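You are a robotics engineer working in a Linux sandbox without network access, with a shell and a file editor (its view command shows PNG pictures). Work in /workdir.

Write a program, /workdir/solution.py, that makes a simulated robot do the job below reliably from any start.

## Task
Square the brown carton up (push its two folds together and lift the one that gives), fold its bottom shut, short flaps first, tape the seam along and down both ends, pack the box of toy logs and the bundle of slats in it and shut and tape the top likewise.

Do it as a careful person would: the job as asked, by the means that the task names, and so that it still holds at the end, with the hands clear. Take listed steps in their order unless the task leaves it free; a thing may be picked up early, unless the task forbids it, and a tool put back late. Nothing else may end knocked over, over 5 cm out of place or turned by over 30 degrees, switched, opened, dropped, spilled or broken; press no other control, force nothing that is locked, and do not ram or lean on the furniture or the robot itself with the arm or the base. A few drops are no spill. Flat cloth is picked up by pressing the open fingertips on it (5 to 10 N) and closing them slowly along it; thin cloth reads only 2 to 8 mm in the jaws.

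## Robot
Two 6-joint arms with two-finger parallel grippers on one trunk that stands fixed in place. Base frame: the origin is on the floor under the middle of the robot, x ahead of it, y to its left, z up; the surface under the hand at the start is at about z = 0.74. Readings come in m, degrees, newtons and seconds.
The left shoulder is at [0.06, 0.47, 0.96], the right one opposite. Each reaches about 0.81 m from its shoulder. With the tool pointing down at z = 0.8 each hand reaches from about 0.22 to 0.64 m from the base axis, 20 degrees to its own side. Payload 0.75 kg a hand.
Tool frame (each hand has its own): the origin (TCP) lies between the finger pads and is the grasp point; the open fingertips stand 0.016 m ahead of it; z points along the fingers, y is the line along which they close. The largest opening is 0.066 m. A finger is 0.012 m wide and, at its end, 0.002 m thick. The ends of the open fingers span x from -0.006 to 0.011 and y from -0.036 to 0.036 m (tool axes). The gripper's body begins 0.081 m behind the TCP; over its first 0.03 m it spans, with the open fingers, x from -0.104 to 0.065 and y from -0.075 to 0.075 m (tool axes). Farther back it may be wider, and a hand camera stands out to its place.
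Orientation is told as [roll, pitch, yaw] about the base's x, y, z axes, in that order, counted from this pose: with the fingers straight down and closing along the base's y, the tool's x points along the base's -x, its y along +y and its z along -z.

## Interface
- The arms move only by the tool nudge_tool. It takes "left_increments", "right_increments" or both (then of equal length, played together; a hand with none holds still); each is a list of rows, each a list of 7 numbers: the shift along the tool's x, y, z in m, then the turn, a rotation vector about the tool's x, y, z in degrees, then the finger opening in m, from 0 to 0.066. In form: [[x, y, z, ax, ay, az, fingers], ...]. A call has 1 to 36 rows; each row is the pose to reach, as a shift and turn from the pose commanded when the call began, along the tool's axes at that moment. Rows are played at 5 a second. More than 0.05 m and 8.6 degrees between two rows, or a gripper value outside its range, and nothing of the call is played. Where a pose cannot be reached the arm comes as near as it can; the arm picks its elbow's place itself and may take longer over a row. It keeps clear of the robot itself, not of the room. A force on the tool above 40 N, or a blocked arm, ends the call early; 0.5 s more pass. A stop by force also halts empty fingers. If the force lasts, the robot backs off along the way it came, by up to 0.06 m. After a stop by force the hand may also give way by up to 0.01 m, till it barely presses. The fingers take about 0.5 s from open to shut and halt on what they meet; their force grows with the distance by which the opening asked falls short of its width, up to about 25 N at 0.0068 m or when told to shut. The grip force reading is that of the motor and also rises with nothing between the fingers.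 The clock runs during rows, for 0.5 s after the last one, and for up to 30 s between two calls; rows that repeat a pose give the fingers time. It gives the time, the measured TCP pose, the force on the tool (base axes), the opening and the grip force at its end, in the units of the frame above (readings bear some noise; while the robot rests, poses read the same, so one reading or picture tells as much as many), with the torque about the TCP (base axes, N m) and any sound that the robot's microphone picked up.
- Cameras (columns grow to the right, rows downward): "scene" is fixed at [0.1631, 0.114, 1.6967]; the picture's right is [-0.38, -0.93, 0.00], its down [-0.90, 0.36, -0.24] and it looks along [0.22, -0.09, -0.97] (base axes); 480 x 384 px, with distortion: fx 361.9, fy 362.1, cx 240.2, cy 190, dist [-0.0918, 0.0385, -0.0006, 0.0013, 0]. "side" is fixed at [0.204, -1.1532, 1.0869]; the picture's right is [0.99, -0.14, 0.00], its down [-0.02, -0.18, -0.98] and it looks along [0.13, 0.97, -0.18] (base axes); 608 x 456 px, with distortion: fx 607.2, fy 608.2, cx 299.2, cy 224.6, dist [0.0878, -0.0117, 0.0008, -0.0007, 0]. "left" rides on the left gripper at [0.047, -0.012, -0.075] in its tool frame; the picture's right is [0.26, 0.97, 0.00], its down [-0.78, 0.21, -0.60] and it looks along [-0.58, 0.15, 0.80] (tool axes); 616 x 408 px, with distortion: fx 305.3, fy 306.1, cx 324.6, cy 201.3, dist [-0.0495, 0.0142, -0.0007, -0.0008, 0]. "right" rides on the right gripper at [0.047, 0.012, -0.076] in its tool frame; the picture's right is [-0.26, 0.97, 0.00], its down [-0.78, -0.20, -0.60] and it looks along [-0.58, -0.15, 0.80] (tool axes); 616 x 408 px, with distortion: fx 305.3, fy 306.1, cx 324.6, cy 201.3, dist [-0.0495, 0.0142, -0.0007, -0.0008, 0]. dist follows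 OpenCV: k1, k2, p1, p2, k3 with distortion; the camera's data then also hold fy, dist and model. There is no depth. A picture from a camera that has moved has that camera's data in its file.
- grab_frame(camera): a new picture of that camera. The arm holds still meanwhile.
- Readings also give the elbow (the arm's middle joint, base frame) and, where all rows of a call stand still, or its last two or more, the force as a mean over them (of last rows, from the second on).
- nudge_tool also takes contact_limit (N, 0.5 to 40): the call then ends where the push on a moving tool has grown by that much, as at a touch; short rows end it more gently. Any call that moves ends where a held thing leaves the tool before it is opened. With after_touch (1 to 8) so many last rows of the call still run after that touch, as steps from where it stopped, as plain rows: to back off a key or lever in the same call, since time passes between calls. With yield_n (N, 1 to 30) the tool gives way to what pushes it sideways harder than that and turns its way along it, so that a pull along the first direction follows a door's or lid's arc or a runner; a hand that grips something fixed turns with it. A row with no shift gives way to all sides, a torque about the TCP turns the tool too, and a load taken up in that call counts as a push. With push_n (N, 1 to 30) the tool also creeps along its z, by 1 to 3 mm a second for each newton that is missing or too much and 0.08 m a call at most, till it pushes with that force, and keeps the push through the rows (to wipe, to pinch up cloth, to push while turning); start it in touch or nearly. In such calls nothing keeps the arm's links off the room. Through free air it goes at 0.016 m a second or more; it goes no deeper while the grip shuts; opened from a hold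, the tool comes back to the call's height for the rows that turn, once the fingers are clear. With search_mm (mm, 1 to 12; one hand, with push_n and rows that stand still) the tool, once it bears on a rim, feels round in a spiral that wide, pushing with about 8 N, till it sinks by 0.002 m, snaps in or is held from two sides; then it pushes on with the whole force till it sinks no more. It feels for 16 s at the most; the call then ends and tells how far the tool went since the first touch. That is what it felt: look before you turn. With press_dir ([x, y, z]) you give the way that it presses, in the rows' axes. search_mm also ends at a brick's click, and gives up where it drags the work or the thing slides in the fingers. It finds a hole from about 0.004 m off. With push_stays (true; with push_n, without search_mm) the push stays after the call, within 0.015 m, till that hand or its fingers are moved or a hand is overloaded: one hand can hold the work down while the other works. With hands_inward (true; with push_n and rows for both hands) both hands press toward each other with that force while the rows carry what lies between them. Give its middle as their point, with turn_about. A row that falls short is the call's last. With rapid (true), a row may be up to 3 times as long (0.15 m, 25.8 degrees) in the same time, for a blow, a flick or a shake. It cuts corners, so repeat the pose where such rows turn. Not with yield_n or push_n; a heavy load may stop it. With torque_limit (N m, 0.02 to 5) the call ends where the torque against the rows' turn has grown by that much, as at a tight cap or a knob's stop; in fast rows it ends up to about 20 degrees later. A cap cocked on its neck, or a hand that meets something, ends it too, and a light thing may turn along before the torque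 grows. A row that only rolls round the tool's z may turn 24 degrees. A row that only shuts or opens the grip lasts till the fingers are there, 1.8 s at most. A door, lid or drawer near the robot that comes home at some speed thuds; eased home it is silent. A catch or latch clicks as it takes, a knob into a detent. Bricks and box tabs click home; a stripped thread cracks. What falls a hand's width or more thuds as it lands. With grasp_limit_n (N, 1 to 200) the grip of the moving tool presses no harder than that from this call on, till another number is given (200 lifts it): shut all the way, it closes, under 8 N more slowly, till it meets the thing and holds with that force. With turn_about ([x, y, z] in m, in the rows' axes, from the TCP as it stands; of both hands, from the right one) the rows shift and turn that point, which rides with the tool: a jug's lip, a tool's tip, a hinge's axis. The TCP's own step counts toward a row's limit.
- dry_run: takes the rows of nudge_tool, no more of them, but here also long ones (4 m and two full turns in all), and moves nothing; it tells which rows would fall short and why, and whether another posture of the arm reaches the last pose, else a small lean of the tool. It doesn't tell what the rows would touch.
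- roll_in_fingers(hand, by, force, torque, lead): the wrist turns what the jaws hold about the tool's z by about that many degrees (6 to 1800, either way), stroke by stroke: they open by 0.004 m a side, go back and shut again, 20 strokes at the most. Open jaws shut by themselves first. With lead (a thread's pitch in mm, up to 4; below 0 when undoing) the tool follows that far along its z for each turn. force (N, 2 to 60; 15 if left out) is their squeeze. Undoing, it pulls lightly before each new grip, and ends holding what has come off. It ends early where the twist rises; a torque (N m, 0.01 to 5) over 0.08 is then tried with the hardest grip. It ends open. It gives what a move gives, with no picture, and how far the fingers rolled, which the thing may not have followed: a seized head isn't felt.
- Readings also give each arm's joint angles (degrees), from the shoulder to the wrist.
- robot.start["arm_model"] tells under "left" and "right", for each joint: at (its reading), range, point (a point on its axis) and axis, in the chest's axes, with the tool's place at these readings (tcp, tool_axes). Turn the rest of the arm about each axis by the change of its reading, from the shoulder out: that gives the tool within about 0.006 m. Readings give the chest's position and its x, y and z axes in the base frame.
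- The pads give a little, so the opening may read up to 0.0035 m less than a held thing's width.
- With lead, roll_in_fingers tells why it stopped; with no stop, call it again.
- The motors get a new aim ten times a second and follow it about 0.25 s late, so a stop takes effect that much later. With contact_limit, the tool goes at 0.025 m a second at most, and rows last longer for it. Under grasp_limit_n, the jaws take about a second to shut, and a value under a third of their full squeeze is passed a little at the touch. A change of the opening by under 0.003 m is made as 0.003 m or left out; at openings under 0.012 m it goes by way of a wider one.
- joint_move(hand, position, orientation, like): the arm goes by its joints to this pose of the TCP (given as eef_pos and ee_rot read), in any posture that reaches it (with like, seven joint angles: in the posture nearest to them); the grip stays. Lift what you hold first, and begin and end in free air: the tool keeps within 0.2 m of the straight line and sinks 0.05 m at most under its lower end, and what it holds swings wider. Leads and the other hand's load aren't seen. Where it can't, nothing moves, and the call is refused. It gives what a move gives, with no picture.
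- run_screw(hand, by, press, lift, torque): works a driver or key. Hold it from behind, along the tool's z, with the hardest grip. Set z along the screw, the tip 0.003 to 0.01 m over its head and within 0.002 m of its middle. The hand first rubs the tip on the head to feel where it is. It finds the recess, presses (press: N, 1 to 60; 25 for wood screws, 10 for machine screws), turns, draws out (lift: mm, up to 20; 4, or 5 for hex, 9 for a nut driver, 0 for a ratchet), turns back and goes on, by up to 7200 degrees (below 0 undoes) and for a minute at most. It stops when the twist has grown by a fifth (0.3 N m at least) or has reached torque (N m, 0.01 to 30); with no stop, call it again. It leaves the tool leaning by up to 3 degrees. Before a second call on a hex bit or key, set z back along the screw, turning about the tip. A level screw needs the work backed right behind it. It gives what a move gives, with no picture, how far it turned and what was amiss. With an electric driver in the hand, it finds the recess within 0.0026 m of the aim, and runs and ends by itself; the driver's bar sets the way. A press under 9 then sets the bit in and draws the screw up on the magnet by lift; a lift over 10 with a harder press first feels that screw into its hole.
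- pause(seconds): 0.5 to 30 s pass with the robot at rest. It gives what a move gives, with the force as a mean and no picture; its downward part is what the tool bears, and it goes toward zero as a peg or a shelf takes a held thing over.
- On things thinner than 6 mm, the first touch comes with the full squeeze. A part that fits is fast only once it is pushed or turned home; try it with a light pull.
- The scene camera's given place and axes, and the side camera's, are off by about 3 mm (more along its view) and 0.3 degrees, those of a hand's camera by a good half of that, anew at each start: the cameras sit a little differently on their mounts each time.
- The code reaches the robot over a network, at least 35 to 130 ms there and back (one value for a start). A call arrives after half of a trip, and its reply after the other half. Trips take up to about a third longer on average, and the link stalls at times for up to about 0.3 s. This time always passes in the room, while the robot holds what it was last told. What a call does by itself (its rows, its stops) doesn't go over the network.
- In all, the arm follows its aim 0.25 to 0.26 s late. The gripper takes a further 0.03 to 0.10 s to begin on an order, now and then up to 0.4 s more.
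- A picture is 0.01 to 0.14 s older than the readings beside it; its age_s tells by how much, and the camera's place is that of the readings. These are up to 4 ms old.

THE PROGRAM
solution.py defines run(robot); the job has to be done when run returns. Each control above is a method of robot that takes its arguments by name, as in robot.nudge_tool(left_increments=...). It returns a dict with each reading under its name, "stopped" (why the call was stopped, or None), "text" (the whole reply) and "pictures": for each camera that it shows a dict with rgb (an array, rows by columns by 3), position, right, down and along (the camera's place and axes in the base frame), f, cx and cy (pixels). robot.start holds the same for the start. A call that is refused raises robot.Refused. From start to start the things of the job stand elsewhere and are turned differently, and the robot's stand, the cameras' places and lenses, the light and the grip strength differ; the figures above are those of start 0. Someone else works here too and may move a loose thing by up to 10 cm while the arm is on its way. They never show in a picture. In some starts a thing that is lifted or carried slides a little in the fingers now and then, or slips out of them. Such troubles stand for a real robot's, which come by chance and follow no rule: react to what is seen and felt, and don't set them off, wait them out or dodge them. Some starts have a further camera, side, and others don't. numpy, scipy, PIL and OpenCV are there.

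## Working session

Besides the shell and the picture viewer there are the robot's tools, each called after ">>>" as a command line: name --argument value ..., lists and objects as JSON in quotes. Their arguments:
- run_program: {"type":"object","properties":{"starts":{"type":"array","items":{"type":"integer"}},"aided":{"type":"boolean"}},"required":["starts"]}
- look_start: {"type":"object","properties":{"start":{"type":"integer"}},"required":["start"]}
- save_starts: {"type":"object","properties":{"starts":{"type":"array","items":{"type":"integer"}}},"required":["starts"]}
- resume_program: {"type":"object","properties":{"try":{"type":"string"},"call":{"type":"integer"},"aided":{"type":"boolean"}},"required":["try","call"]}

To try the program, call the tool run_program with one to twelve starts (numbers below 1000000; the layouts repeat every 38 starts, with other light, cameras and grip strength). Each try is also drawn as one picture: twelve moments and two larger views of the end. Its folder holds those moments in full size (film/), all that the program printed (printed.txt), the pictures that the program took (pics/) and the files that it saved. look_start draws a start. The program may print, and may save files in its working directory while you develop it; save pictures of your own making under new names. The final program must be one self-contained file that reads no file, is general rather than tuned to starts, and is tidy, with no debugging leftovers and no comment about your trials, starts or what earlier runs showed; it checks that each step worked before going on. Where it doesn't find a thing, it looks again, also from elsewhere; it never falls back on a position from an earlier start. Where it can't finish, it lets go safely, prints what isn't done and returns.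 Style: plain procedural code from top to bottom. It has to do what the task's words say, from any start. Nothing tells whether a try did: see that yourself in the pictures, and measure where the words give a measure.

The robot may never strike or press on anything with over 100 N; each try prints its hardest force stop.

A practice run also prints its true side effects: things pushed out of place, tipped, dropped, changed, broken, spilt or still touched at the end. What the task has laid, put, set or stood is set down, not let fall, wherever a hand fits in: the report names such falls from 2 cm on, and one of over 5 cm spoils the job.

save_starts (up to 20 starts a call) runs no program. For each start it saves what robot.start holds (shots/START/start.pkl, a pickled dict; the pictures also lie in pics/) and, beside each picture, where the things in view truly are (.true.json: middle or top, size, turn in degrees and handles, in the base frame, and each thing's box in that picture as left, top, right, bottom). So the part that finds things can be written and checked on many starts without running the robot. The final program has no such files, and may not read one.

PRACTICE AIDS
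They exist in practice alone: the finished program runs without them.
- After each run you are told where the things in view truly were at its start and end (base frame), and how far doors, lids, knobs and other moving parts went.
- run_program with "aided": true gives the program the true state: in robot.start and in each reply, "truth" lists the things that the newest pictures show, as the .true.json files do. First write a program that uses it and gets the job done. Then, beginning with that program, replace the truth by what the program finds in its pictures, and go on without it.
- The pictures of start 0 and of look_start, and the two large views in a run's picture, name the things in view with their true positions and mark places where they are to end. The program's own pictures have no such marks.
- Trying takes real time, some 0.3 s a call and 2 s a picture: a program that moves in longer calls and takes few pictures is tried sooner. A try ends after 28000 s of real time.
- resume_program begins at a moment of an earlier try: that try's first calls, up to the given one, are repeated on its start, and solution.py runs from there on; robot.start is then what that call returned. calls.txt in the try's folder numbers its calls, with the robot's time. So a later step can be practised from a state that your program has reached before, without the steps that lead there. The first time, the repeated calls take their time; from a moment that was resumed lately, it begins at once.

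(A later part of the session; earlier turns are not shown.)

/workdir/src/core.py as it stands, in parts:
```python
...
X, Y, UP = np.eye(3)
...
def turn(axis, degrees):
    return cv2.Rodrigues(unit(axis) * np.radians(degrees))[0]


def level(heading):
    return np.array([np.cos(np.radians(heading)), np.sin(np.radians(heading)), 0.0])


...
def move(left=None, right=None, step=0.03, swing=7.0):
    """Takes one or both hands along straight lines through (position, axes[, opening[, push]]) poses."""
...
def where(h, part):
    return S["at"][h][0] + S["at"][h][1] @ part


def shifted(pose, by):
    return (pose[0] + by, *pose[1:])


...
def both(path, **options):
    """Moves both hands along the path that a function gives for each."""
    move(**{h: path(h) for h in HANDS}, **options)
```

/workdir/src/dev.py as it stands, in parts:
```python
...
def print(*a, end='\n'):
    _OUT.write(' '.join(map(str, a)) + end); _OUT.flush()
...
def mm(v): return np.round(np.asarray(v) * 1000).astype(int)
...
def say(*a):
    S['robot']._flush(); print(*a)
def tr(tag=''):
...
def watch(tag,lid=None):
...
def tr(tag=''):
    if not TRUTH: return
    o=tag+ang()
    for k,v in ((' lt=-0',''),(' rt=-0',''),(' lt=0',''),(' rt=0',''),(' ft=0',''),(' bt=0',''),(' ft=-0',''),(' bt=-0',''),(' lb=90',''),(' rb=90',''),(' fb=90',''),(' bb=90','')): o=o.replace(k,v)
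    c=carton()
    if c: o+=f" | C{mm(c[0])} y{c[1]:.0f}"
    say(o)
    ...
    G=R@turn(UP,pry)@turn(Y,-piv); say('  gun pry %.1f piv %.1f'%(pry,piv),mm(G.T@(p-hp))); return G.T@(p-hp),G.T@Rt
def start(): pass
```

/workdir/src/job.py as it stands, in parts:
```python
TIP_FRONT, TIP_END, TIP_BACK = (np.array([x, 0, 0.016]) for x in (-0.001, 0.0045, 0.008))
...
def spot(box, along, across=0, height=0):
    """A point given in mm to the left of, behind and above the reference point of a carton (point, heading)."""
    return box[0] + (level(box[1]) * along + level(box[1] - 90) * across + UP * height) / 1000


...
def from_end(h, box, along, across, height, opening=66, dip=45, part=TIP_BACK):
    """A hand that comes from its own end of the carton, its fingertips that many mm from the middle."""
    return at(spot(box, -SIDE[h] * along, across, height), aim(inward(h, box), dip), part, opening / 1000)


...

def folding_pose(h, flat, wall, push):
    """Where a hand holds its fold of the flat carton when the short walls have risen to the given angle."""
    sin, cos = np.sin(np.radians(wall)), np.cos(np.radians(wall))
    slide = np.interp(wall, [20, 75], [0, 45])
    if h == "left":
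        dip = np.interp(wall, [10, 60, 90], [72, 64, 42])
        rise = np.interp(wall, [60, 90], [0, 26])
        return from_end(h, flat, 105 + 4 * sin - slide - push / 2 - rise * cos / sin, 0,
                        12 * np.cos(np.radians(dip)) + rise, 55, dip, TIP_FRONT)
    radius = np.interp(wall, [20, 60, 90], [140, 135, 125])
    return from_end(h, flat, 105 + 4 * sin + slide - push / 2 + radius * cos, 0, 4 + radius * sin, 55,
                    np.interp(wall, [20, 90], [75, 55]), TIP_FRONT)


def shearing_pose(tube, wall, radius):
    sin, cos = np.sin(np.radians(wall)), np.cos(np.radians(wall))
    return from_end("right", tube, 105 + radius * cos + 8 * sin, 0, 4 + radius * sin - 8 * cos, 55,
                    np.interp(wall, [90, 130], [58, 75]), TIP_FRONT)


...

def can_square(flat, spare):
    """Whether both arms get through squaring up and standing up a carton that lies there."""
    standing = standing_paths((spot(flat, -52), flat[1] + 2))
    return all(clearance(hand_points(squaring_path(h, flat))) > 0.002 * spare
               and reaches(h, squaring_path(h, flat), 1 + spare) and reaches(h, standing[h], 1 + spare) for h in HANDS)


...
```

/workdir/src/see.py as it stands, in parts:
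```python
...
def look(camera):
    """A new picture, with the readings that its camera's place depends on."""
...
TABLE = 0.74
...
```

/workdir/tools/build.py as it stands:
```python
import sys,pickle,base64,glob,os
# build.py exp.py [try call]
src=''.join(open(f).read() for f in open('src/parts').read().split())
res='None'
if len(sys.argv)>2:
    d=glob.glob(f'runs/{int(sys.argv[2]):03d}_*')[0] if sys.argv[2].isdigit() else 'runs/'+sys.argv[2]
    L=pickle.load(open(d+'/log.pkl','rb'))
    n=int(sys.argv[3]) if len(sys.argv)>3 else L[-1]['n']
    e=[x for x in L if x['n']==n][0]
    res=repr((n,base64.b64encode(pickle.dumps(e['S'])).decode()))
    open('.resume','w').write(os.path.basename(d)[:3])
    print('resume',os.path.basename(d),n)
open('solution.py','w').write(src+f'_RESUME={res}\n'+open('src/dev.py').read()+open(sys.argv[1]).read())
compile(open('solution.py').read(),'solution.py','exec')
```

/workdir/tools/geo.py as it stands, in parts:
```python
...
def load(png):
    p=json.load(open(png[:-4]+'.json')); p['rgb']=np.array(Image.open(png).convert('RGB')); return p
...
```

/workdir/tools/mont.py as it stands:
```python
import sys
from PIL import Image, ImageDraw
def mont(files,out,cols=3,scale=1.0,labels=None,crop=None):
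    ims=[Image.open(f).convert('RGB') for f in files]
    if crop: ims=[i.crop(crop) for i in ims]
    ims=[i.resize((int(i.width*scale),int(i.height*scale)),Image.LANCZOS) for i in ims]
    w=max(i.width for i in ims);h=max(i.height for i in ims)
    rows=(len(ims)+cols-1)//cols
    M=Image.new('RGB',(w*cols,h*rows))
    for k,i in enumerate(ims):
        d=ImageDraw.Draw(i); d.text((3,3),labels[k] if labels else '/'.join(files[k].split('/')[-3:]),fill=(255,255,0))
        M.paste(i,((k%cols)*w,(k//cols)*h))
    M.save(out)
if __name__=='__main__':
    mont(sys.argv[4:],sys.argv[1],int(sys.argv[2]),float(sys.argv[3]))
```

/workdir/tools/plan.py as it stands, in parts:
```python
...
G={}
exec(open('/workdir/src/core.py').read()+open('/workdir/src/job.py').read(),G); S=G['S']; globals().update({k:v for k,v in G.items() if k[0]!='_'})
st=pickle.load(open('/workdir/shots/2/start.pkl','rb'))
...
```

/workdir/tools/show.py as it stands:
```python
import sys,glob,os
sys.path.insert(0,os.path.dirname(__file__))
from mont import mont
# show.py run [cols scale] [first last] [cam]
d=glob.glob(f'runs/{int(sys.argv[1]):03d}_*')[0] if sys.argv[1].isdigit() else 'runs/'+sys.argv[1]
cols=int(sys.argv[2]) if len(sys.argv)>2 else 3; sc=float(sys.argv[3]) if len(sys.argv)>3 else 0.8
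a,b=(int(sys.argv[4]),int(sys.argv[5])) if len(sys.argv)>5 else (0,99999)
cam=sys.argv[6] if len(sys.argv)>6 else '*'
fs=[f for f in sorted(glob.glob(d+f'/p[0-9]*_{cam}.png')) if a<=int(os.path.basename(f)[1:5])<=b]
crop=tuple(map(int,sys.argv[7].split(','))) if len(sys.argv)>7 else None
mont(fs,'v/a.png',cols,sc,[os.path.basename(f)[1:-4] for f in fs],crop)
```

View /workdir/v/a.png

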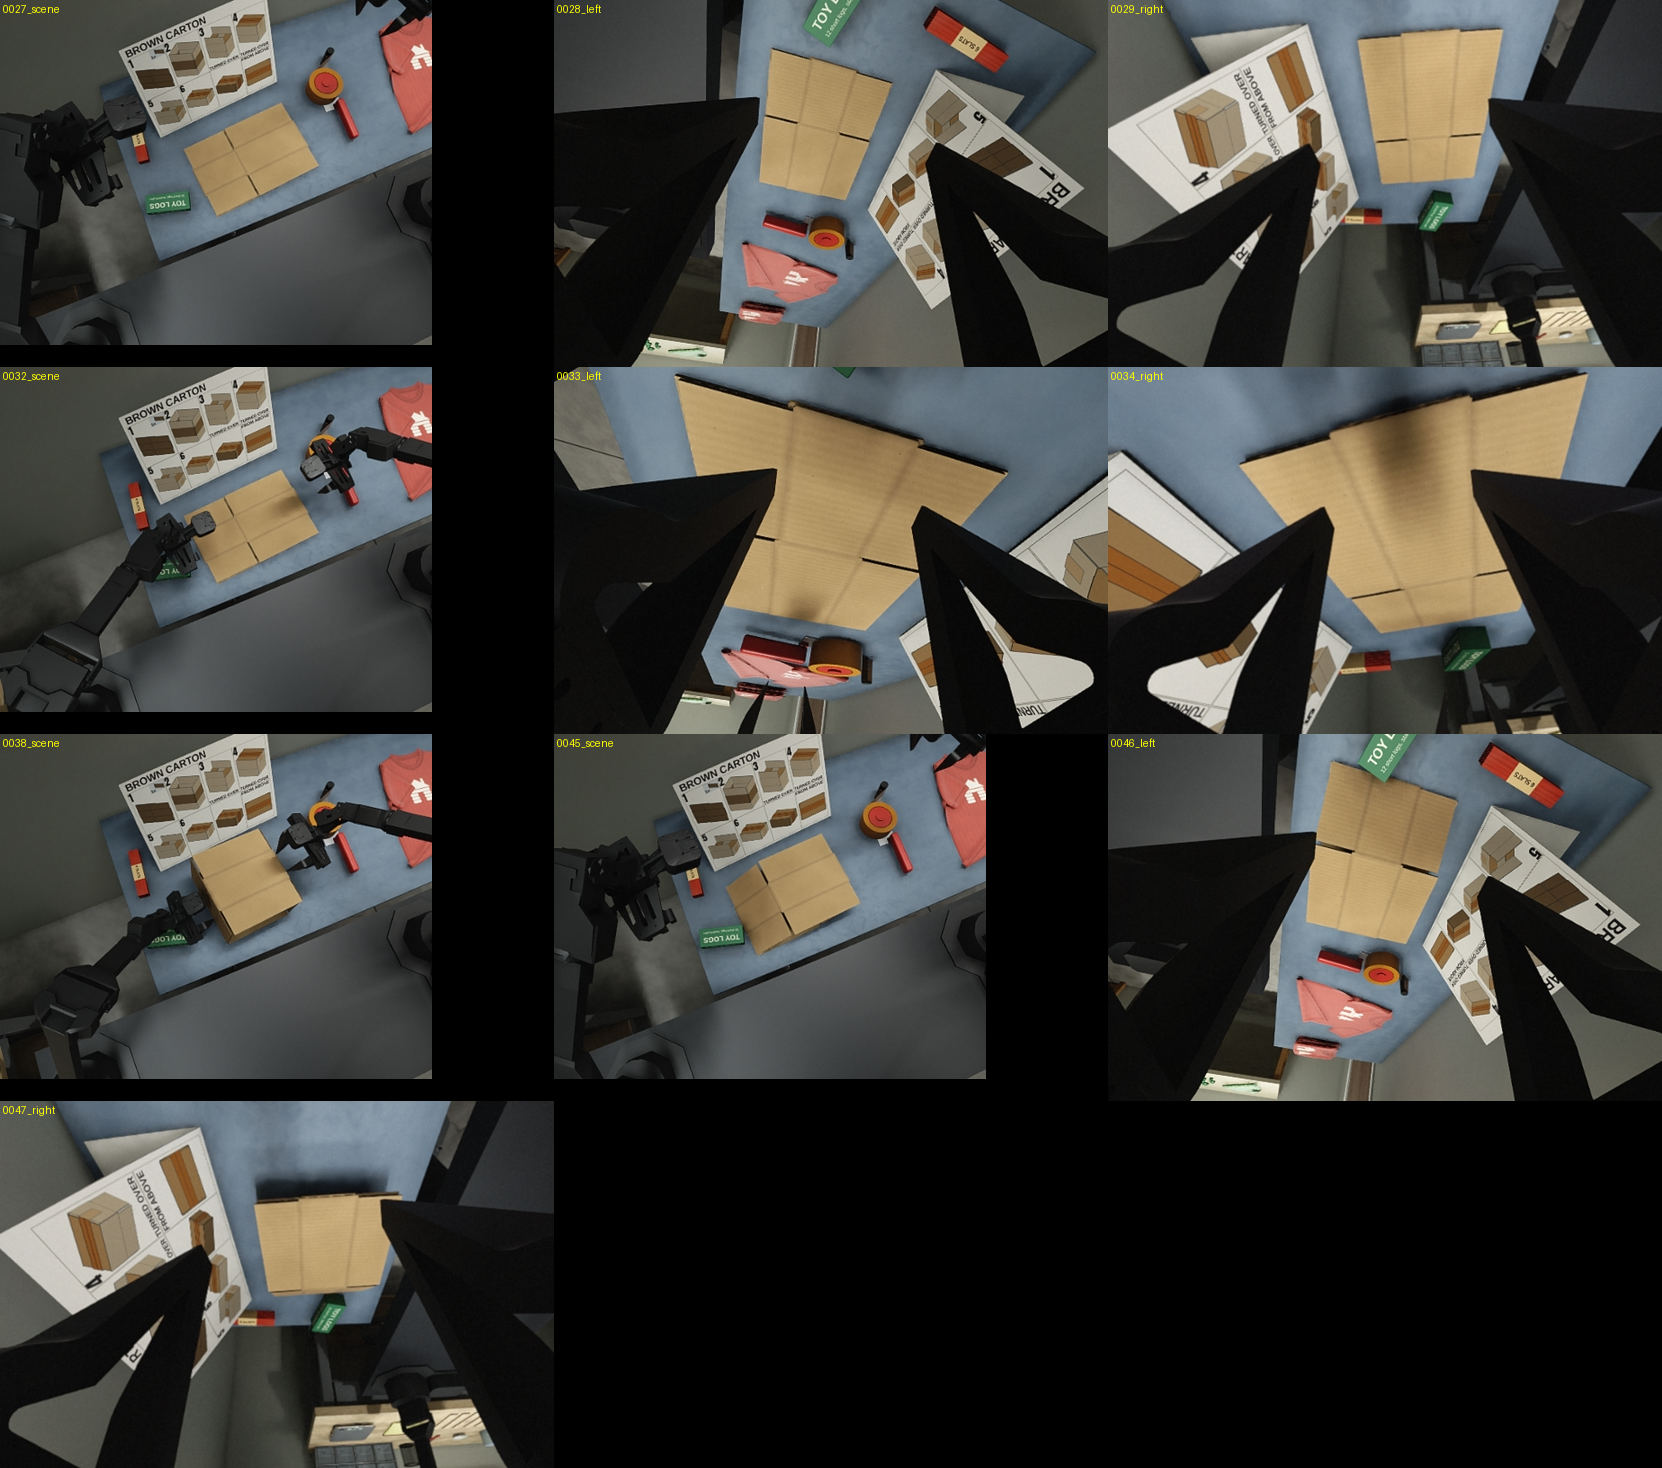

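```bash
cd /workdir; cat > exp/j1.py <<'EOF'
def experiment():
    global WATCH
    WATCH='side'
    flat=(np.array([0.376,-0.025,TABLE]),95)
    t=[x for x in _pk.loads(_b64.b64decode(FLAT))]; flat=(t[0],t[1])
    tube = (spot(flat, (where("left", TIP_FRONT) - flat[0]) @ level(flat[1]) * 1000 - 109), flat[1])
    say(mm(tube[0]),mm(flat[0]))
    watch('a'); look('scene'); tr()
    move(left=from_end("left", tube, 190, 0, 170, 66, 45), step=0.02)
    watch('b'); look('scene'); tr()
    for wall in (95, 105, 115, 125, 135, 138):
        move(right=shearing_pose(tube, wall, 131), step=0.005)
        watch(str(wall)); look('scene'); tr()
EOF
python3 - <<'EOF'
import pickle,base64,numpy as np
L=pickle.load(open('/workdir/runs/067_start0/log.pkl','rb'))
t=[t for e in L if e['n']==27 for t in e['reply']['truth'] if t['name']=='brown carton'][0]
print(t)
open('/workdir/exp/j1.py','a').write(f"FLAT={base64.b64encode(pickle.dumps((np.array([*t['centre'][:2],0.74]),t['yaw']%180)))!r}\n")
EOF
python3 tools/build.py exp/j1.py 067_start0 37
```

```text
{'name': 'brown carton', 'centre': [0.377, -0.025, 0.742], 'size': [0.21, 0.091, 0.004], 'yaw': -85.0, 'tilt': 0, 'foot_top_z': [0.74, 0.743]}
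resume 067_start0 37
```

>>> resume_program --try "067_start0" --call 37 --aided true

```text
start 0: the program ran to its end; ended at 58 s after 1 calls; force stops 0; side effects: order carton right is still touched; order carton left is still touched; picture: runs/068_start0/film.png
truly, at the start (base frame, m): brown carton middle [0.377, -0.025, 0.742], turned -85.0 degrees; box of toy logs middle [0.342, 0.185, 0.761], turned 74.0 degrees; brown carton inside top [0.338, -0.028, 0.813], turned -85.0 degrees; bundle of slats middle [0.563, 0.203, 0.755], turned 174.0 degrees; brown carton back bottom flap middle [0.307, -0.171, 0.751], turned to 0.0 degrees (shut 90.0, open 0.0); brown carton back wall middle [0.388, -0.165, 0.751], turned to 178.0 degrees (shut 90.0, open 0.0); brown carton front bottom flap middle [0.296, -0.032, 0.742], turned to 0.0 degrees (shut 90.0, open 0.0); brown carton right bottom flap middle [0.314, -0.206, 0.744], turned to -0.0 degrees (shut 90.0, open 0.0); brown carton right wall middle [0.391, -0.2, 0.744], turned to 2.0 degrees (shut 90.0, open 0.0); brown carton left bottom flap middle [0.297, 0.004, 0.748], turned to 0.0 degrees (shut 90.0, open 0.0); brown carton left wall middle [0.374, 0.01, 0.748], turned to 2.0 degrees (shut 90.0, open 0.0); brown carton back top flap middle [0.469, -0.158, 0.751], turned to 0.0 degrees (shut 90.0, open 0.0); brown carton right top flap middle [0.468, -0.194, 0.744], turned to -0.0 degrees (shut 90.0, open 0.0); brown carton front top flap middle [0.458, -0.019, 0.742], turned to 0.0 degrees (shut 90.0, open 0.0); brown carton left top flap middle [0.451, 0.016, 0.748], turned to 0.0 degrees (shut 90.0, open 0.0); carton leaflet middle [0.663, -0.061, 0.873], turned -84.0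 degrees
truly, at the end (base frame, m): brown carton middle [0.381, -0.058, 0.757], turned -85.0 degrees; box of toy logs middle [0.342, 0.185, 0.761], turned 74.0 degrees; bundle of slats middle [0.563, 0.203, 0.755], turned 174.0 degrees; brown carton left wall middle [0.371, 0.042, 0.844], turned to 94.4 degrees (shut 90.0, open 0.0); brown carton right wall middle [0.391, -0.169, 0.813], turned to 94.4 degrees (shut 90.0, open 0.0); brown carton left bottom flap middle [0.294, 0.035, 0.844], turned to 0.0 degrees (shut 90.0, open 0.0); brown carton left top flap middle [0.448, 0.049, 0.844], turned to 0.0 degrees (shut 90.0, open 0.0); brown carton right top flap middle [0.468, -0.161, 0.813], turned to 0.0 degrees (shut 90.0, open 0.0); brown carton back wall middle [0.382, -0.068, 0.9], turned to 85.6 degrees (shut 90.0, open 0.0); brown carton right bottom flap middle [0.314, -0.176, 0.813], turned to -0.0 degrees (shut 90.0, open 0.0); brown carton back top flap middle [0.463, -0.06, 0.9], turned to 0.0 degrees (shut 90.0, open 0.0); brown carton back bottom flap middle [0.301, -0.076, 0.9], turned to 0.0 degrees (shut 90.0, open 0.0); brown carton front bottom flap middle [0.3, -0.066, 0.757], turned to 0.1 degrees (shut 90.0, open 0.0); brown carton front top flap middle [0.462, -0.051, 0.757], turned to 0.2 degrees (shut 90.0, open 0.0); red tape gun middle [0.469, -0.409, 0.769], turned -5.0 degrees; carton leaflet middle [0.663, -0.061, 0.873], turned -84.0 degrees
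truly, parts that move: brown carton back bottom flap turns from 90 (shut) to 0 (open) degrees: 0 at the start, 0 to 0 on the way, 0 at the end; brown carton back wall turns from 90 (shut) to 0 (open) degrees: 178 at the start, 85.6 to 178 on the way, 85.6 at the end; brown carton front bottom flap turns from 90 (shut) to 0 (open) degrees: 0 at the start, 0 to 0.1 on the way, 0.1 at the end; brown carton right bottom flap turns from 90 (shut) to 0 (open) degrees: -0 at the start, -0 to -0 on the way, -0 at the end; brown carton right wall turns from 90 (shut) to 0 (open) degrees: 2 at the start, 2 to 94.4 on the way, 94.4 at the end; brown carton left bottom flap turns from 90 (shut) to 0 (open) degrees: 0 at the start, 0 to 0 on the way, 0 at the end; brown carton left wall turns from 90 (shut) to 0 (open) degrees: 2 at the start, 2 to 94.4 on the way, 94.4 at the end; brown carton back top flap turns from 90 (shut) to 0 (open) degrees: 0 at the start, 0 to 0 on the way, 0 at the end
```

```bash
cd /workdir; cat runs/068_start0/log.txt
```

```text
[381 -67 740] [377 -25 740]
Traceback (most recent call last):
  File "solution.py", line 994, in run
    start(); experiment()
             ~~~~~~~~~~^^
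  File "solution.py", line 1076, in experiment
    watch('a'); look('scene'); tr()
    ~~~~~^^^^^
  File "solution.py", line 1015, in watch
    look(WATCH);
    ~~~~^^^^^^^
  File "solution.py", line 346, in look
    view["place"] = camera_place(view, S["offset"].get(camera), S["mount"][camera])
                                                                ~~~~~~~~~~^^^^^^^^
KeyError: 'side'
```

```bash
cd /workdir; sed -i 's/^def start(): pass/def start(): S["mount"].setdefault("side",np.zeros(6))/' src/dev.py; python3 tools/build.py exp/j1.py 067_start0 37
```

```text
resume 067_start0 37
```

>>> resume_program --try "067_start0" --call 37 --aided true

```text
start 0: the program ran to its end; ended at 71 s after 23 calls; force stops 0; side effects: none; picture: runs/069_start0/film.png
truly, at the start (base frame, m): brown carton middle [0.377, -0.025, 0.742], turned -85.0 degrees; box of toy logs middle [0.342, 0.185, 0.761], turned 74.0 degrees; brown carton inside top [0.338, -0.028, 0.813], turned -85.0 degrees; bundle of slats middle [0.563, 0.203, 0.755], turned 174.0 degrees; brown carton back bottom flap middle [0.307, -0.171, 0.751], turned to 0.0 degrees (shut 90.0, open 0.0); brown carton back wall middle [0.388, -0.165, 0.751], turned to 178.0 degrees (shut 90.0, open 0.0); brown carton front bottom flap middle [0.296, -0.032, 0.742], turned to 0.0 degrees (shut 90.0, open 0.0); brown carton right bottom flap middle [0.314, -0.206, 0.744], turned to -0.0 degrees (shut 90.0, open 0.0); brown carton right wall middle [0.391, -0.2, 0.744], turned to 2.0 degrees (shut 90.0, open 0.0); brown carton left bottom flap middle [0.297, 0.004, 0.748], turned to 0.0 degrees (shut 90.0, open 0.0); brown carton left wall middle [0.374, 0.01, 0.748], turned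 to 2.0 degrees (shut 90.0, open 0.0); brown carton back top flap middle [0.469, -0.158, 0.751], turned to 0.0 degrees (shut 90.0, open 0.0); brown carton right top flap middle [0.468, -0.194, 0.744], turned to -0.0 degrees (shut 90.0, open 0.0); brown carton front top flap middle [0.458, -0.019, 0.742], turned to 0.0 degrees (shut 90.0, open 0.0); brown carton left top flap middle [0.451, 0.016, 0.748], turned to 0.0 degrees (shut 90.0, open 0.0); carton leaflet middle [0.663, -0.061, 0.873], turned -84.0 degrees
truly, at the end (base frame, m): brown carton middle [0.374, -0.011, 0.742], turned -85.0 degrees; box of toy logs middle [0.342, 0.185, 0.761], turned 74.0 degrees; brown carton inside top [0.335, -0.015, 0.813], turned -85.0 degrees; bundle of slats middle [0.563, 0.203, 0.755], turned 174.0 degrees; brown carton back wall middle [0.385, -0.123, 0.829], turned to 143.2 degrees (shut 90.0, open 0.0); brown carton back top flap middle [0.466, -0.115, 0.829], turned to 0.0 degrees (shut 90.0, open 0.0); brown carton back bottom flap middle [0.304, -0.13, 0.829], turned to 0.0 degrees (shut 90.0, open 0.0); brown carton right wall middle [0.39, -0.173, 0.784], turned to 36.8 degrees (shut 90.0, open 0.0); brown carton right top flap middle [0.467, -0.165, 0.784], turned to 0.0 degrees (shut 90.0, open 0.0); brown carton left wall middle [0.369, 0.039, 0.787], turned to 36.8 degrees (shut 90.0, open 0.0); brown carton right bottom flap middle [0.313, -0.18, 0.784], turned to -0.0 degrees (shut 90.0, open 0.0); brown carton front top flap middle [0.455, -0.003, 0.742], turned to 0.2 degrees (shut 90.0, open 0.0); brown carton front bottom flap middle [0.293, -0.019, 0.742], turned to 0.1 degrees (shut 90.0, open 0.0); brown carton left top flap middle [0.447, 0.046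, 0.787], turned to 0.0 degrees (shut 90.0, open 0.0); brown carton left bottom flap middle [0.292, 0.031, 0.787], turned to 0.0 degrees (shut 90.0, open 0.0); carton leaflet middle [0.663, -0.061, 0.873], turned -84.0 degrees
truly, parts that move: brown carton back bottom flap turns from 90 (shut) to 0 (open) degrees: 0 at the start, 0 to 0 on the way, 0 at the end; brown carton back wall turns from 90 (shut) to 0 (open) degrees: 178 at the start, 85.6 to 178 on the way, 143.2 at the end; brown carton front bottom flap turns from 90 (shut) to 0 (open) degrees: 0 at the start, 0 to 0.1 on the way, 0.1 at the end; brown carton right bottom flap turns from 90 (shut) to 0 (open) degrees: -0 at the start, -0 to -0 on the way, -0 at the end; brown carton right wall turns from 90 (shut) to 0 (open) degrees: 2 at the start, 2 to 94.4 on the way, 36.8 at the end; brown carton left bottom flap turns from 90 (shut) to 0 (open) degrees: 0 at the start, 0 to 0 on the way, 0 at the end; brown carton left wall turns from 90 (shut) to 0 (open) degrees: 2 at the start, 2 to 94.4 on the way, 36.8 at the end; brown carton back top flap turns from 90 (shut) to 0 (open) degrees: 0 at the start, 0 to 0 on the way, 0 at the end
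```

```bash
cd /workdir; cat runs/069_start0/log.txt; python3 tools/show.py 69 4 0.8 0 999 side 150,50,560,400
```

```text
[381 -67 740] [377 -25 740]
  pic 38 a bb=0 fb=0 lb=0 rb=-0 lw=94 | C[382 -63 828] y95
 bb=0 fb=0 lb=0 rb=-0 lw=94 | C[382 -63 828] y95
#40 t61 | l [363 129 926] e[0 0 -1] a0.3 F[6 -6 -4] w64.0
  pic 41 b bb=0 fb=0 lb=0 rb=-0 lw=87 | C[381 -61 814] y96
 bb=0 fb=0 lb=0 rb=-0 lw=87 | C[381 -60 814] y96
#43 t62 | r [391 -176 896] e[1 0 8] a1.1 F[-3 -3 -3] w54.0
  pic 44 95 bb=0 fb=0 lb=0 rb=-0 lw=54 | C[378 -52 800] y95
 bb=0 fb=0 lb=0 rb=-0 lw=42 | C[379 -62 791] y95
#46 t64 | r [388 -153 887] e[0 0 1] a0.3 F[-7 -5 1] w54.0
  pic 47 105 bb=0 fb=0 lb=0 rb=-0 lw=37 | C[380 -67 786] y95
 bb=0 fb=0 lb=0 rb=-0 lw=37 | C[380 -67 786] y95
#49 t66 | r [387 -130 881] e[1 0 0] a0.3 F[-7 -6 0] w54.0
  pic 50 115 bb=0 fb=0 lb=0 rb=-0 lw=37 | C[380 -67 786] y95
 bb=0 fb=0 lb=0 rb=-0 lw=37 | C[380 -67 786] y95
#52 t68 | r [384 -108 871] e[0 0 0] a0.1 F[-7 -6 0] w54.0
  pic 53 125 bb=0 fb=0 lb=0 rb=-0 lw=37 | C[380 -67 786] y95
 bb=0 fb=0 lb=0 rb=-0 lw=37 | C[380 -67 786] y95
#55 t70 | r [382 -89 858] e[0 0 1] a0.1 F[-6 -7 0] w54.0
  pic 56 135 bb=0 fb=0 lb=0 rb=-0 lw=37 | C[380 -67 786] y95
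 bb=0 fb=0 lb=0 rb=-0 lw=37 | C[380 -67 786] y95
#58 t71 | r [383 -84 853] e[0 0 0] a0.1 F[-5 -6 1] w54.0
  pic 59 138 bb=0 fb=0 lb=0 rb=-0 lw=37 | C[380 -67 786] y95
 bb=0 fb=0 lb=0 rb=-0 lw=37 | C[380 -67 786] y95
```

View /workdir/v/a.png

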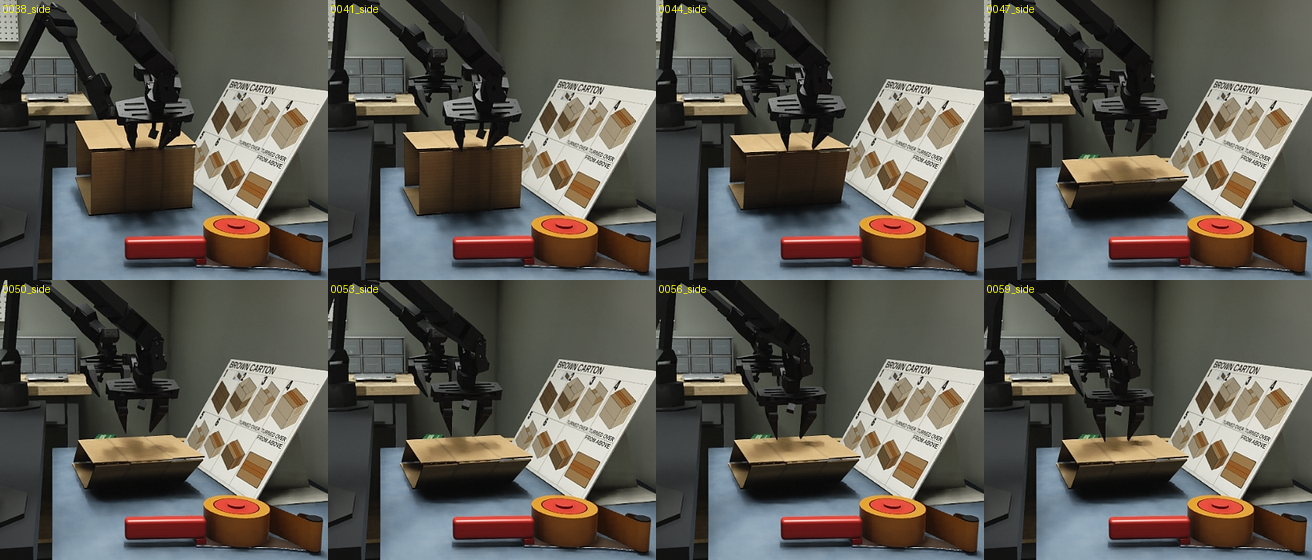

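```bash
cd /workdir; python3 - <<'EOF'
import re
s=open('src/job.py').read()
a=s.index('def folding_pose'); b=s.index('def can_square')
new='''def stopping_pose(flat, wall, push):
    """Where the left hand backs the left fold when the short walls have risen to the given angle."""
    dip, rise = np.interp(wall, [10, 60, 90], [72, 64, 42]), np.interp(wall, [60, 90], [0, 26])
    along = 105 + 4 * np.sin(np.radians(wall)) - np.interp(wall, [20, 75], [0, 45]) - push / 2
    return from_end("left", flat, along, 0, 12 * np.cos(np.radians(dip)) + rise - 2 + DZ, 55, dip, TIP_FRONT)


def lifting_pose(flat, wall, push):
    """Where the right hand has the right fold; its fingers lean over it and slide down it to pin the carton's foot."""
    dip = np.interp(wall, [20, 55, 90], [78, 82, LEAN])
    reach = np.interp(wall, [20, 90, 138], [4, 20, 40]) * level(max(wall, dip))
    along, height, _ = [105 + np.interp(wall, [20, 75], [0, 45]) - push / 2, 4, 0] + turn(UP, wall) @ [140, -4, 0] - reach
    return from_end("right", flat, along, 0, height + DZ, 55, dip, TIP_FRONT)


def folding_pose(h, *state):
    return stopping_pose(*state) if h == "left" else lifting_pose(*state)


def squaring_path(h, flat):
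    states = [(2, -30), (20, 25), (60, 4), (90, 0)] + [(138, 0)] * (h == "right")
    path = [folding_pose(h, flat, *state) for state in states]
    return [shifted(path[0], UP * 0.1), *path]


DZ, LEAN = 0, 108
'''
open('src/job.py','w').write(s[:a]+new+s[b:])
EOF
cat > exp/j2.py <<'EOF'
def experiment():
    global WATCH,DZ
    WATCH='side'
    t=[x for x in _pk.loads(_b64.b64decode(FLAT))]; flat=(t[0],t[1])
    both(lambda h: shifted(folding_pose(h, flat, 2, -30), UP * 0.02))
    for states in (((2, -30),(2, 0)), ((2, 20), (2, 30), (6, 30), (12, 30), (20, 25)), ((30, 15), (45, 8), (60, 4)), ((75, 0), (90, 0))):
        both(lambda h: [folding_pose(h, flat, *state) for state in states], step=0.005)
        watch(str(states[-1]))
    move(left=from_end("left", flat, 145, 0, 170, 66, 45), step=0.02)
    watch('b')
    for walls in ((100,), (110,120), (130, 138)):
        move(right=[lifting_pose(flat, wall, 0) for wall in walls], step=0.005)
        watch(str(walls))
    move(right=[lifting_pose(flat, wall, -20) for wall in (130,110,90,80)], step=0.008)
    watch('back')
    move(right=shifted(lifting_pose(flat,80,-60),UP*0.06), step=0.02)
    watch('end')
EOF
tail -1 exp/j1.py >> exp/j2.py; python3 tools/build.py exp/j2.py 067_start0 34
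```

```text
resume 067_start0 34
```

>>> resume_program --try "067_start0" --call 34 --aided true

```text
start 0: the program ran to its end; ended at 52 s after 4 calls; force stops 1, the hardest at 40 N; side effects: order carton is still touched; order carton left is still touched; order carton back is still touched; picture: runs/070_start0/film.png
truly, at the start (base frame, m): brown carton middle [0.377, -0.025, 0.742], turned -85.0 degrees; box of toy logs middle [0.342, 0.185, 0.761], turned 74.0 degrees; brown carton inside top [0.338, -0.028, 0.813], turned -85.0 degrees; bundle of slats middle [0.563, 0.203, 0.755], turned 174.0 degrees; brown carton back bottom flap middle [0.307, -0.171, 0.751], turned to 0.0 degrees (shut 90.0, open 0.0); brown carton back wall middle [0.388, -0.165, 0.751], turned to 178.0 degrees (shut 90.0, open 0.0); brown carton front bottom flap middle [0.296, -0.032, 0.742], turned to 0.0 degrees (shut 90.0, open 0.0); brown carton right bottom flap middle [0.314, -0.206, 0.744], turned to -0.0 degrees (shut 90.0, open 0.0); brown carton right wall middle [0.391, -0.2, 0.744], turned to 2.0 degrees (shut 90.0, open 0.0); brown carton left bottom flap middle [0.297, 0.004, 0.748], turned to 0.0 degrees (shut 90.0, open 0.0); brown carton left wall middle [0.374, 0.01, 0.748], turned to 2.0 degrees (shut 90.0, open 0.0); brown carton back top flap middle [0.469, -0.158, 0.751], turned to 0.0 degrees (shut 90.0, open 0.0); brown carton right top flap middle [0.468, -0.194, 0.744], turned to -0.0 degrees (shut 90.0, open 0.0); brown carton front top flap middle [0.458, -0.019, 0.742], turned to 0.0 degrees (shut 90.0, open 0.0); brown carton left top flap middle [0.451, 0.016, 0.748], turned to 0.0 degrees (shut 90.0, open 0.0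); carton leaflet middle [0.663, -0.061, 0.873], turned -84.0 degrees
truly, at the end (base frame, m): brown carton middle [0.378, -0.023, 0.742], turned -85.0 degrees; box of toy logs middle [0.342, 0.186, 0.761], turned 74.0 degrees; brown carton inside top [0.339, -0.027, 0.814], turned -85.0 degrees; bundle of slats middle [0.563, 0.203, 0.755], turned 174.0 degrees; brown carton right wall middle [0.394, -0.198, 0.744], turned to 2.0 degrees (shut 90.0, open 0.0); brown carton left wall middle [0.375, 0.012, 0.748], turned to 2.0 degrees (shut 90.0, open 0.0); brown carton right top flap middle [0.471, -0.19, 0.744], turned to 0.0 degrees (shut 90.0, open 0.0); brown carton left top flap middle [0.452, 0.019, 0.748], turned to 0.0 degrees (shut 90.0, open 0.0); brown carton left bottom flap middle [0.298, 0.005, 0.748], turned to 0.0 degrees (shut 90.0, open 0.0); brown carton back wall middle [0.39, -0.162, 0.751], turned to 178.0 degrees (shut 90.0, open 0.0); brown carton right bottom flap middle [0.316, -0.204, 0.744], turned to -0.0 degrees (shut 90.0, open 0.0); brown carton back top flap middle [0.471, -0.155, 0.75], turned to 0.0 degrees (shut 90.0, open 0.0); brown carton front top flap middle [0.459, -0.016, 0.742], turned to 0.1 degrees (shut 90.0, open 0.0); brown carton front bottom flap middle [0.297, -0.03, 0.742], turned to 0.0 degrees (shut 90.0, open 0.0); brown carton back bottom flap middle [0.309, -0.17, 0.751], turned to 0.0 degrees (shut 90.0, open 0.0); red tape gun middle [0.469, -0.409, 0.769], turned -5.0 degrees
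truly, parts that move: brown carton back bottom flap turns from 90 (shut) to 0 (open) degrees: 0 at the start, 0 to 0 on the way, 0 at the end; brown carton back wall turns from 90 (shut) to 0 (open) degrees: 178 at the start, 178 to 178 on the way, 178 at the end; brown carton front bottom flap turns from 90 (shut) to 0 (open) degrees: 0 at the start, 0 to 0 on the way, 0 at the end; brown carton right bottom flap turns from 90 (shut) to 0 (open) degrees: -0 at the start, -0 to -0 on the way, -0 at the end; brown carton right wall turns from 90 (shut) to 0 (open) degrees: 2 at the start, 2 to 2 on the way, 2 at the end; brown carton left bottom flap turns from 90 (shut) to 0 (open) degrees: 0 at the start, 0 to 0 on the way, 0 at the end; brown carton left wall turns from 90 (shut) to 0 (open) degrees: 2 at the start, 2 to 2 on the way, 2 at the end; brown carton back top flap turns from 90 (shut) to 0 (open) degrees: 0 at the start, 0 to 0 on the way, 0 at the end
```

```bash
cd /workdir; cat runs/070_start0/log.txt; python3 tools/show.py 70 5 0.8 0 999 side 150,50,560,400
```

```text
#35 t48 | l [365 101 778] e[-1 0 1] a0.3 F[2 -2 2] w54.0 | r [399 -288 777] e[-1 0 0] a0.2 F[2 1 3] w54.0
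#36 t50 | l [370 88 758] e[3 2 2] a0.5 F[-7 10 8] w54.0 | r [400 -273 757] e[1 -1 1] a0.3 F[-6 -5 3] w54.0
  pic 37 (2, 0) bb=0 fb=0 lb=0 rb=-0 lw=2 | C[381 -90 746] y95
#38 t52 | l [373 85 758] e[0 0 0] a0.1 F[-2 2 5] w53.6 | r [403 -275 757] e[0 0 0] a0.1 F[0 -1 1] w54.0 stopped in row 5 (left hand): the force on the tool passed its limit at 40 N (the readings are from after the stop); the commanded pose is now the measured one
Traceback (most recent call last):
  File "solution.py", line 993, in run
    start(); experiment()
             ~~~~~~~~~~^^
  File "solution.py", line 1074, in experiment
    both(lambda h: [folding_pose(h, flat, *state) for state in states], step=0.005)
    ~~~~^^^^^^^^^^^^^^^^^^^^^^^^^^^^^^^^^^^^^^^^^^^^^^^^^^^^^^^^^^^^^^^^^^^^^^^^^^^
  File "solution.py", line 328, in both
    move(**{h: path(h) for h in HANDS}, **options)
    ~~~~^^^^^^^^^^^^^^^^^^^^^^^^^^^^^^^^^^^^^^^^^^
  File "solution.py", line 227, in move
    play(rows)
    ~~~~^^^^^^
  File "solution.py", line 193, in play
    raise Unfinished(reply["stopped"] or short)
<run_path>.Unfinished: stopped in row 5 (left hand): the force on the tool passed its limit at 40 N (the readings are from after the stop); the commanded pose is now the measured one
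```

View /workdir/v/a.png

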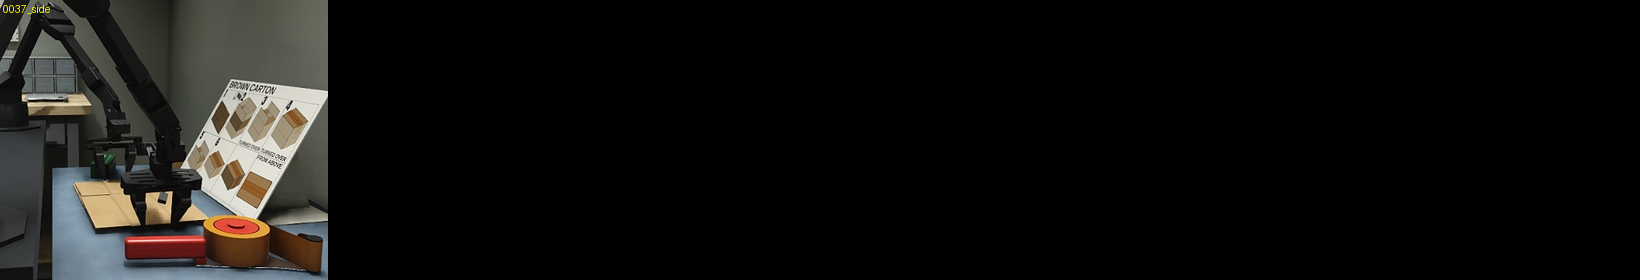

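```bash
cd /workdir; sed -i 's/    for states in .*/    for states in (((2, -30),(2, 0)), ((2, 6),), ((2, 12),), ((6, 13), (12, 14), (20, 14)), ((30, 10), (45, 6), (60, 4)), ((75, 0), (90, 0))):/' exp/j2.py; python3 tools/build.py exp/j2.py 067_start0 34
```

```text
resume 067_start0 34
```

>>> resume_program --try "067_start0" --call 34

```text
start 0: the program ran to its end; ended at 57 s after 10 calls; force stops 1, the hardest at 40 N; side effects: order carton right is still touched; order carton left is still touched; picture: runs/071_start0/film.png
truly, at the start (base frame, m): brown carton middle [0.377, -0.025, 0.742], turned -85.0 degrees; box of toy logs middle [0.342, 0.185, 0.761], turned 74.0 degrees; brown carton inside top [0.338, -0.028, 0.813], turned -85.0 degrees; bundle of slats middle [0.563, 0.203, 0.755], turned 174.0 degrees; brown carton back bottom flap middle [0.307, -0.171, 0.751], turned to 0.0 degrees (shut 90.0, open 0.0); brown carton back wall middle [0.388, -0.165, 0.751], turned to 178.0 degrees (shut 90.0, open 0.0); brown carton front bottom flap middle [0.296, -0.032, 0.742], turned to 0.0 degrees (shut 90.0, open 0.0); brown carton right bottom flap middle [0.314, -0.206, 0.744], turned to -0.0 degrees (shut 90.0, open 0.0); brown carton right wall middle [0.391, -0.2, 0.744], turned to 2.0 degrees (shut 90.0, open 0.0); brown carton left bottom flap middle [0.297, 0.004, 0.748], turned to 0.0 degrees (shut 90.0, open 0.0); brown carton left wall middle [0.374, 0.01, 0.748], turned to 2.0 degrees (shut 90.0, open 0.0); brown carton back top flap middle [0.469, -0.158, 0.751], turned to 0.0 degrees (shut 90.0, open 0.0); brown carton right top flap middle [0.468, -0.194, 0.744], turned to -0.0 degrees (shut 90.0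, open 0.0); brown carton front top flap middle [0.458, -0.019, 0.742], turned to 0.0 degrees (shut 90.0, open 0.0); brown carton left top flap middle [0.451, 0.016, 0.748], turned to 0.0 degrees (shut 90.0, open 0.0); carton leaflet middle [0.663, -0.061, 0.873], turned -84.0 degrees
truly, at the end (base frame, m): brown carton middle [0.381, -0.028, 0.768], turned -85.0 degrees; box of toy logs middle [0.342, 0.186, 0.761], turned 74.0 degrees; brown carton inside top [0.34, -0.014, 0.838], turned -85.0 degrees; bundle of slats middle [0.563, 0.203, 0.755], turned 174.0 degrees; brown carton left wall middle [0.377, 0.008, 0.766], turned to 2.0 degrees (shut 90.0, open 0.0); brown carton right wall middle [0.397, -0.197, 0.812], turned to 2.0 degrees (shut 90.0, open 0.0); brown carton right top flap middle [0.474, -0.189, 0.812], turned to -0.0 degrees (shut 90.0, open 0.0); brown carton left bottom flap middle [0.3, 0.0, 0.766], turned to 0.0 degrees (shut 90.0, open 0.0); brown carton left top flap middle [0.455, 0.015, 0.766], turned to 0.0 degrees (shut 90.0, open 0.0); brown carton back wall middle [0.393, -0.161, 0.81], turned to 178.0 degrees (shut 90.0, open 0.0); brown carton right bottom flap middle [0.319, -0.204, 0.812], turned to -0.0 degrees (shut 90.0, open 0.0); brown carton back top flap middle [0.474, -0.153, 0.81], turned to 0.0 degrees (shut 90.0, open 0.0); brown carton front bottom flap middle [0.3, -0.035, 0.768], turned to 0.0 degrees (shut 90.0, open 0.0); brown carton front top flap middle [0.462, -0.02, 0.768], turned to 0.1 degrees (shut 90.0, open 0.0); brown carton back bottom flap middle [0.312, -0.169, 0.81], turned to 0.0 degrees (shut 90.0, open 0.0); red tape gun middle [0.469, -0.409, 0.769], turned -5.0 degrees
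truly, parts that move: brown carton back bottom flap turns from 90 (shut) to 0 (open) degrees: 0 at the start, 0 to 0 on the way, 0 at the end; brown carton back wall turns from 90 (shut) to 0 (open) degrees: 178 at the start, 178 to 178 on the way, 178 at the end; brown carton front bottom flap turns from 90 (shut) to 0 (open) degrees: 0 at the start, 0 to 0 on the way, 0 at the end; brown carton right bottom flap turns from 90 (shut) to 0 (open) degrees: -0 at the start, -0 to -0 on the way, -0 at the end; brown carton right wall turns from 90 (shut) to 0 (open) degrees: 2 at the start, 2 to 2 on the way, 2 at the end; brown carton left bottom flap turns from 90 (shut) to 0 (open) degrees: 0 at the start, 0 to 0 on the way, 0 at the end; brown carton left wall turns from 90 (shut) to 0 (open) degrees: 2 at the start, 2 to 2 on the way, 2 at the end; brown carton back top flap turns from 90 (shut) to 0 (open) degrees: 0 at the start, 0 to 0 on the way, 0 at the end
```

```bash
cd /workdir; cat runs/071_start0/log.txt; python3 tools/show.py 71 5 0.8 0 999 side 150,50,560,400
```

```text
#35 t48 | l [365 101 778] e[-1 0 2] a0.3 F[2 -2 3] w54.0 | r [399 -288 777] e[-1 0 0] a0.2 F[1 0 3] w54.0
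#36 t50 | l [370 88 758] e[3 2 2] a0.5 F[-7 12 7] w54.0 | r [400 -273 757] e[1 -1 1] a0.3 F[-6 -4 3] w54.0
#38 t51 | l [370 87 758] e[3 4 2] a0.2 F[-9 14 7] w54.0 | r [401 -273 757] e[3 -4 1] a0.6 F[-6 -9 5] w53.9
#40 t52 | l [371 86 758] e[3 7 2] a0.4 F[-12 20 11] w54.0 | r [402 -274 757] e[3 -7 0] a0.7 F[-7 -12  5] w53.9
#42 t54 | l [371 87 758] e[3 6 2] a0.6 F[3 2 3] w53.8 | r [402 -270 798] e[4 -12 -2] a0.8 F[0 -12 -5] w53.9
#44 t57 | l [375 79 759] e[0 -1 0] a0.1 F[-2 1 3] w53.9 | r [406 -270 842] e[0 0 0] a0.2 F[2 -1 2] w54.0 stopped in row 12 (left hand): the force on the tool passed its limit at 40 N (the readings are from after the stop); the commanded pose is now the measured one
Traceback (most recent call last):
  File "solution.py", line 993, in run
    start(); experiment()
             ~~~~~~~~~~^^
  File "solution.py", line 1074, in experiment
    both(lambda h: [folding_pose(h, flat, *state) for state in states], step=0.005)
    ~~~~^^^^^^^^^^^^^^^^^^^^^^^^^^^^^^^^^^^^^^^^^^^^^^^^^^^^^^^^^^^^^^^^^^^^^^^^^^^
  File "solution.py", line 328, in both
    move(**{h: path(h) for h in HANDS}, **options)
    ~~~~^^^^^^^^^^^^^^^^^^^^^^^^^^^^^^^^^^^^^^^^^^
  File "solution.py", line 227, in move
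    play(rows)
    ~~~~^^^^^^
  File "solution.py", line 193, in play
    raise Unfinished(reply["stopped"] or short)
<run_path>.Unfinished: stopped in row 12 (left hand): the force on the tool passed its limit at 40 N (the readings are from after the stop); the commanded pose is now the measured one
```

View /workdir/v/a.png

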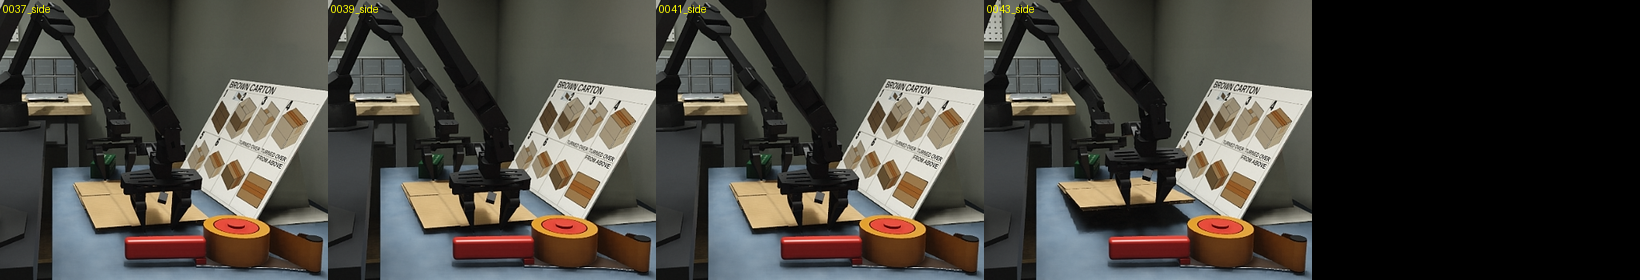

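```bash
cd /workdir; python3 - <<'EOF'
s=open('src/job.py').read()
s=s.replace("""    dip = np.interp(wall, [20, 55, 90], [78, 82, LEAN])
    reach = np.interp(wall, [20, 90, 138], [4, 20, 40]) * level(max(wall, dip))""","""    dip = np.interp(wall, [20, 55, 90], [75, 80, LEAN])
    reach = np.interp(wall, [20, 90, 138], SLIDE) * level(max(wall, dip))""")
s=s.replace("DZ, LEAN = 0, 108","DZ, LEAN, SLIDE = 0, 108, (-3.5, 14, 20)").replace("+ rise - 2 + DZ","+ rise - 1")
open('src/job.py','w').write(s)
EOF
cat > exp/j2.py <<'EOF'
def D(): return np.linalg.norm(where('left',TIP_FRONT)-where('right',TIP_FRONT))*1000
def experiment():
    global WATCH,DZ
    WATCH='side'
    t=[x for x in _pk.loads(_b64.b64decode(FLAT))]; flat=(t[0],t[1])
    both(lambda h: shifted(folding_pose(h, flat, 2, -30), UP * 0.02))
    for states in (((2, -30),(2, 0)), ((2, 14),), ((6, 14), (12, 14)), ((20, 14),), ((30, 10), (45, 6), (60, 4)), ((75, 0), (90, 0))):
        both(lambda h: [folding_pose(h, flat, *state) for state in states], step=0.005)
        watch(str(states[-1])); say('D %.1f'%D(), (where('left',TIP_FRONT)[2]*1000-740).round(1),(where('right',TIP_FRONT)[2]*1000-740).round(1))
        if states[-1][0]==20 and D()>347: return
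    move(left=from_end("left", flat, 145, 0, 170, 66, 45), step=0.02)
    watch('b')
    for walls in ((100,), (110,120), (130, 138)):
        move(right=[lifting_pose(flat, wall, 0) for wall in walls], step=0.005)
        watch(str(walls))
    move(right=[lifting_pose(flat, wall, -20) for wall in (130,110,90,80)], step=0.008)
    watch('back')
    move(right=shifted(lifting_pose(flat,80,-60),UP*0.06), step=0.02)
    watch('end')
EOF
tail -1 exp/j1.py >> exp/j2.py; python3 tools/build.py exp/j2.py 067_start0 34
```

```text
resume 067_start0 34
```

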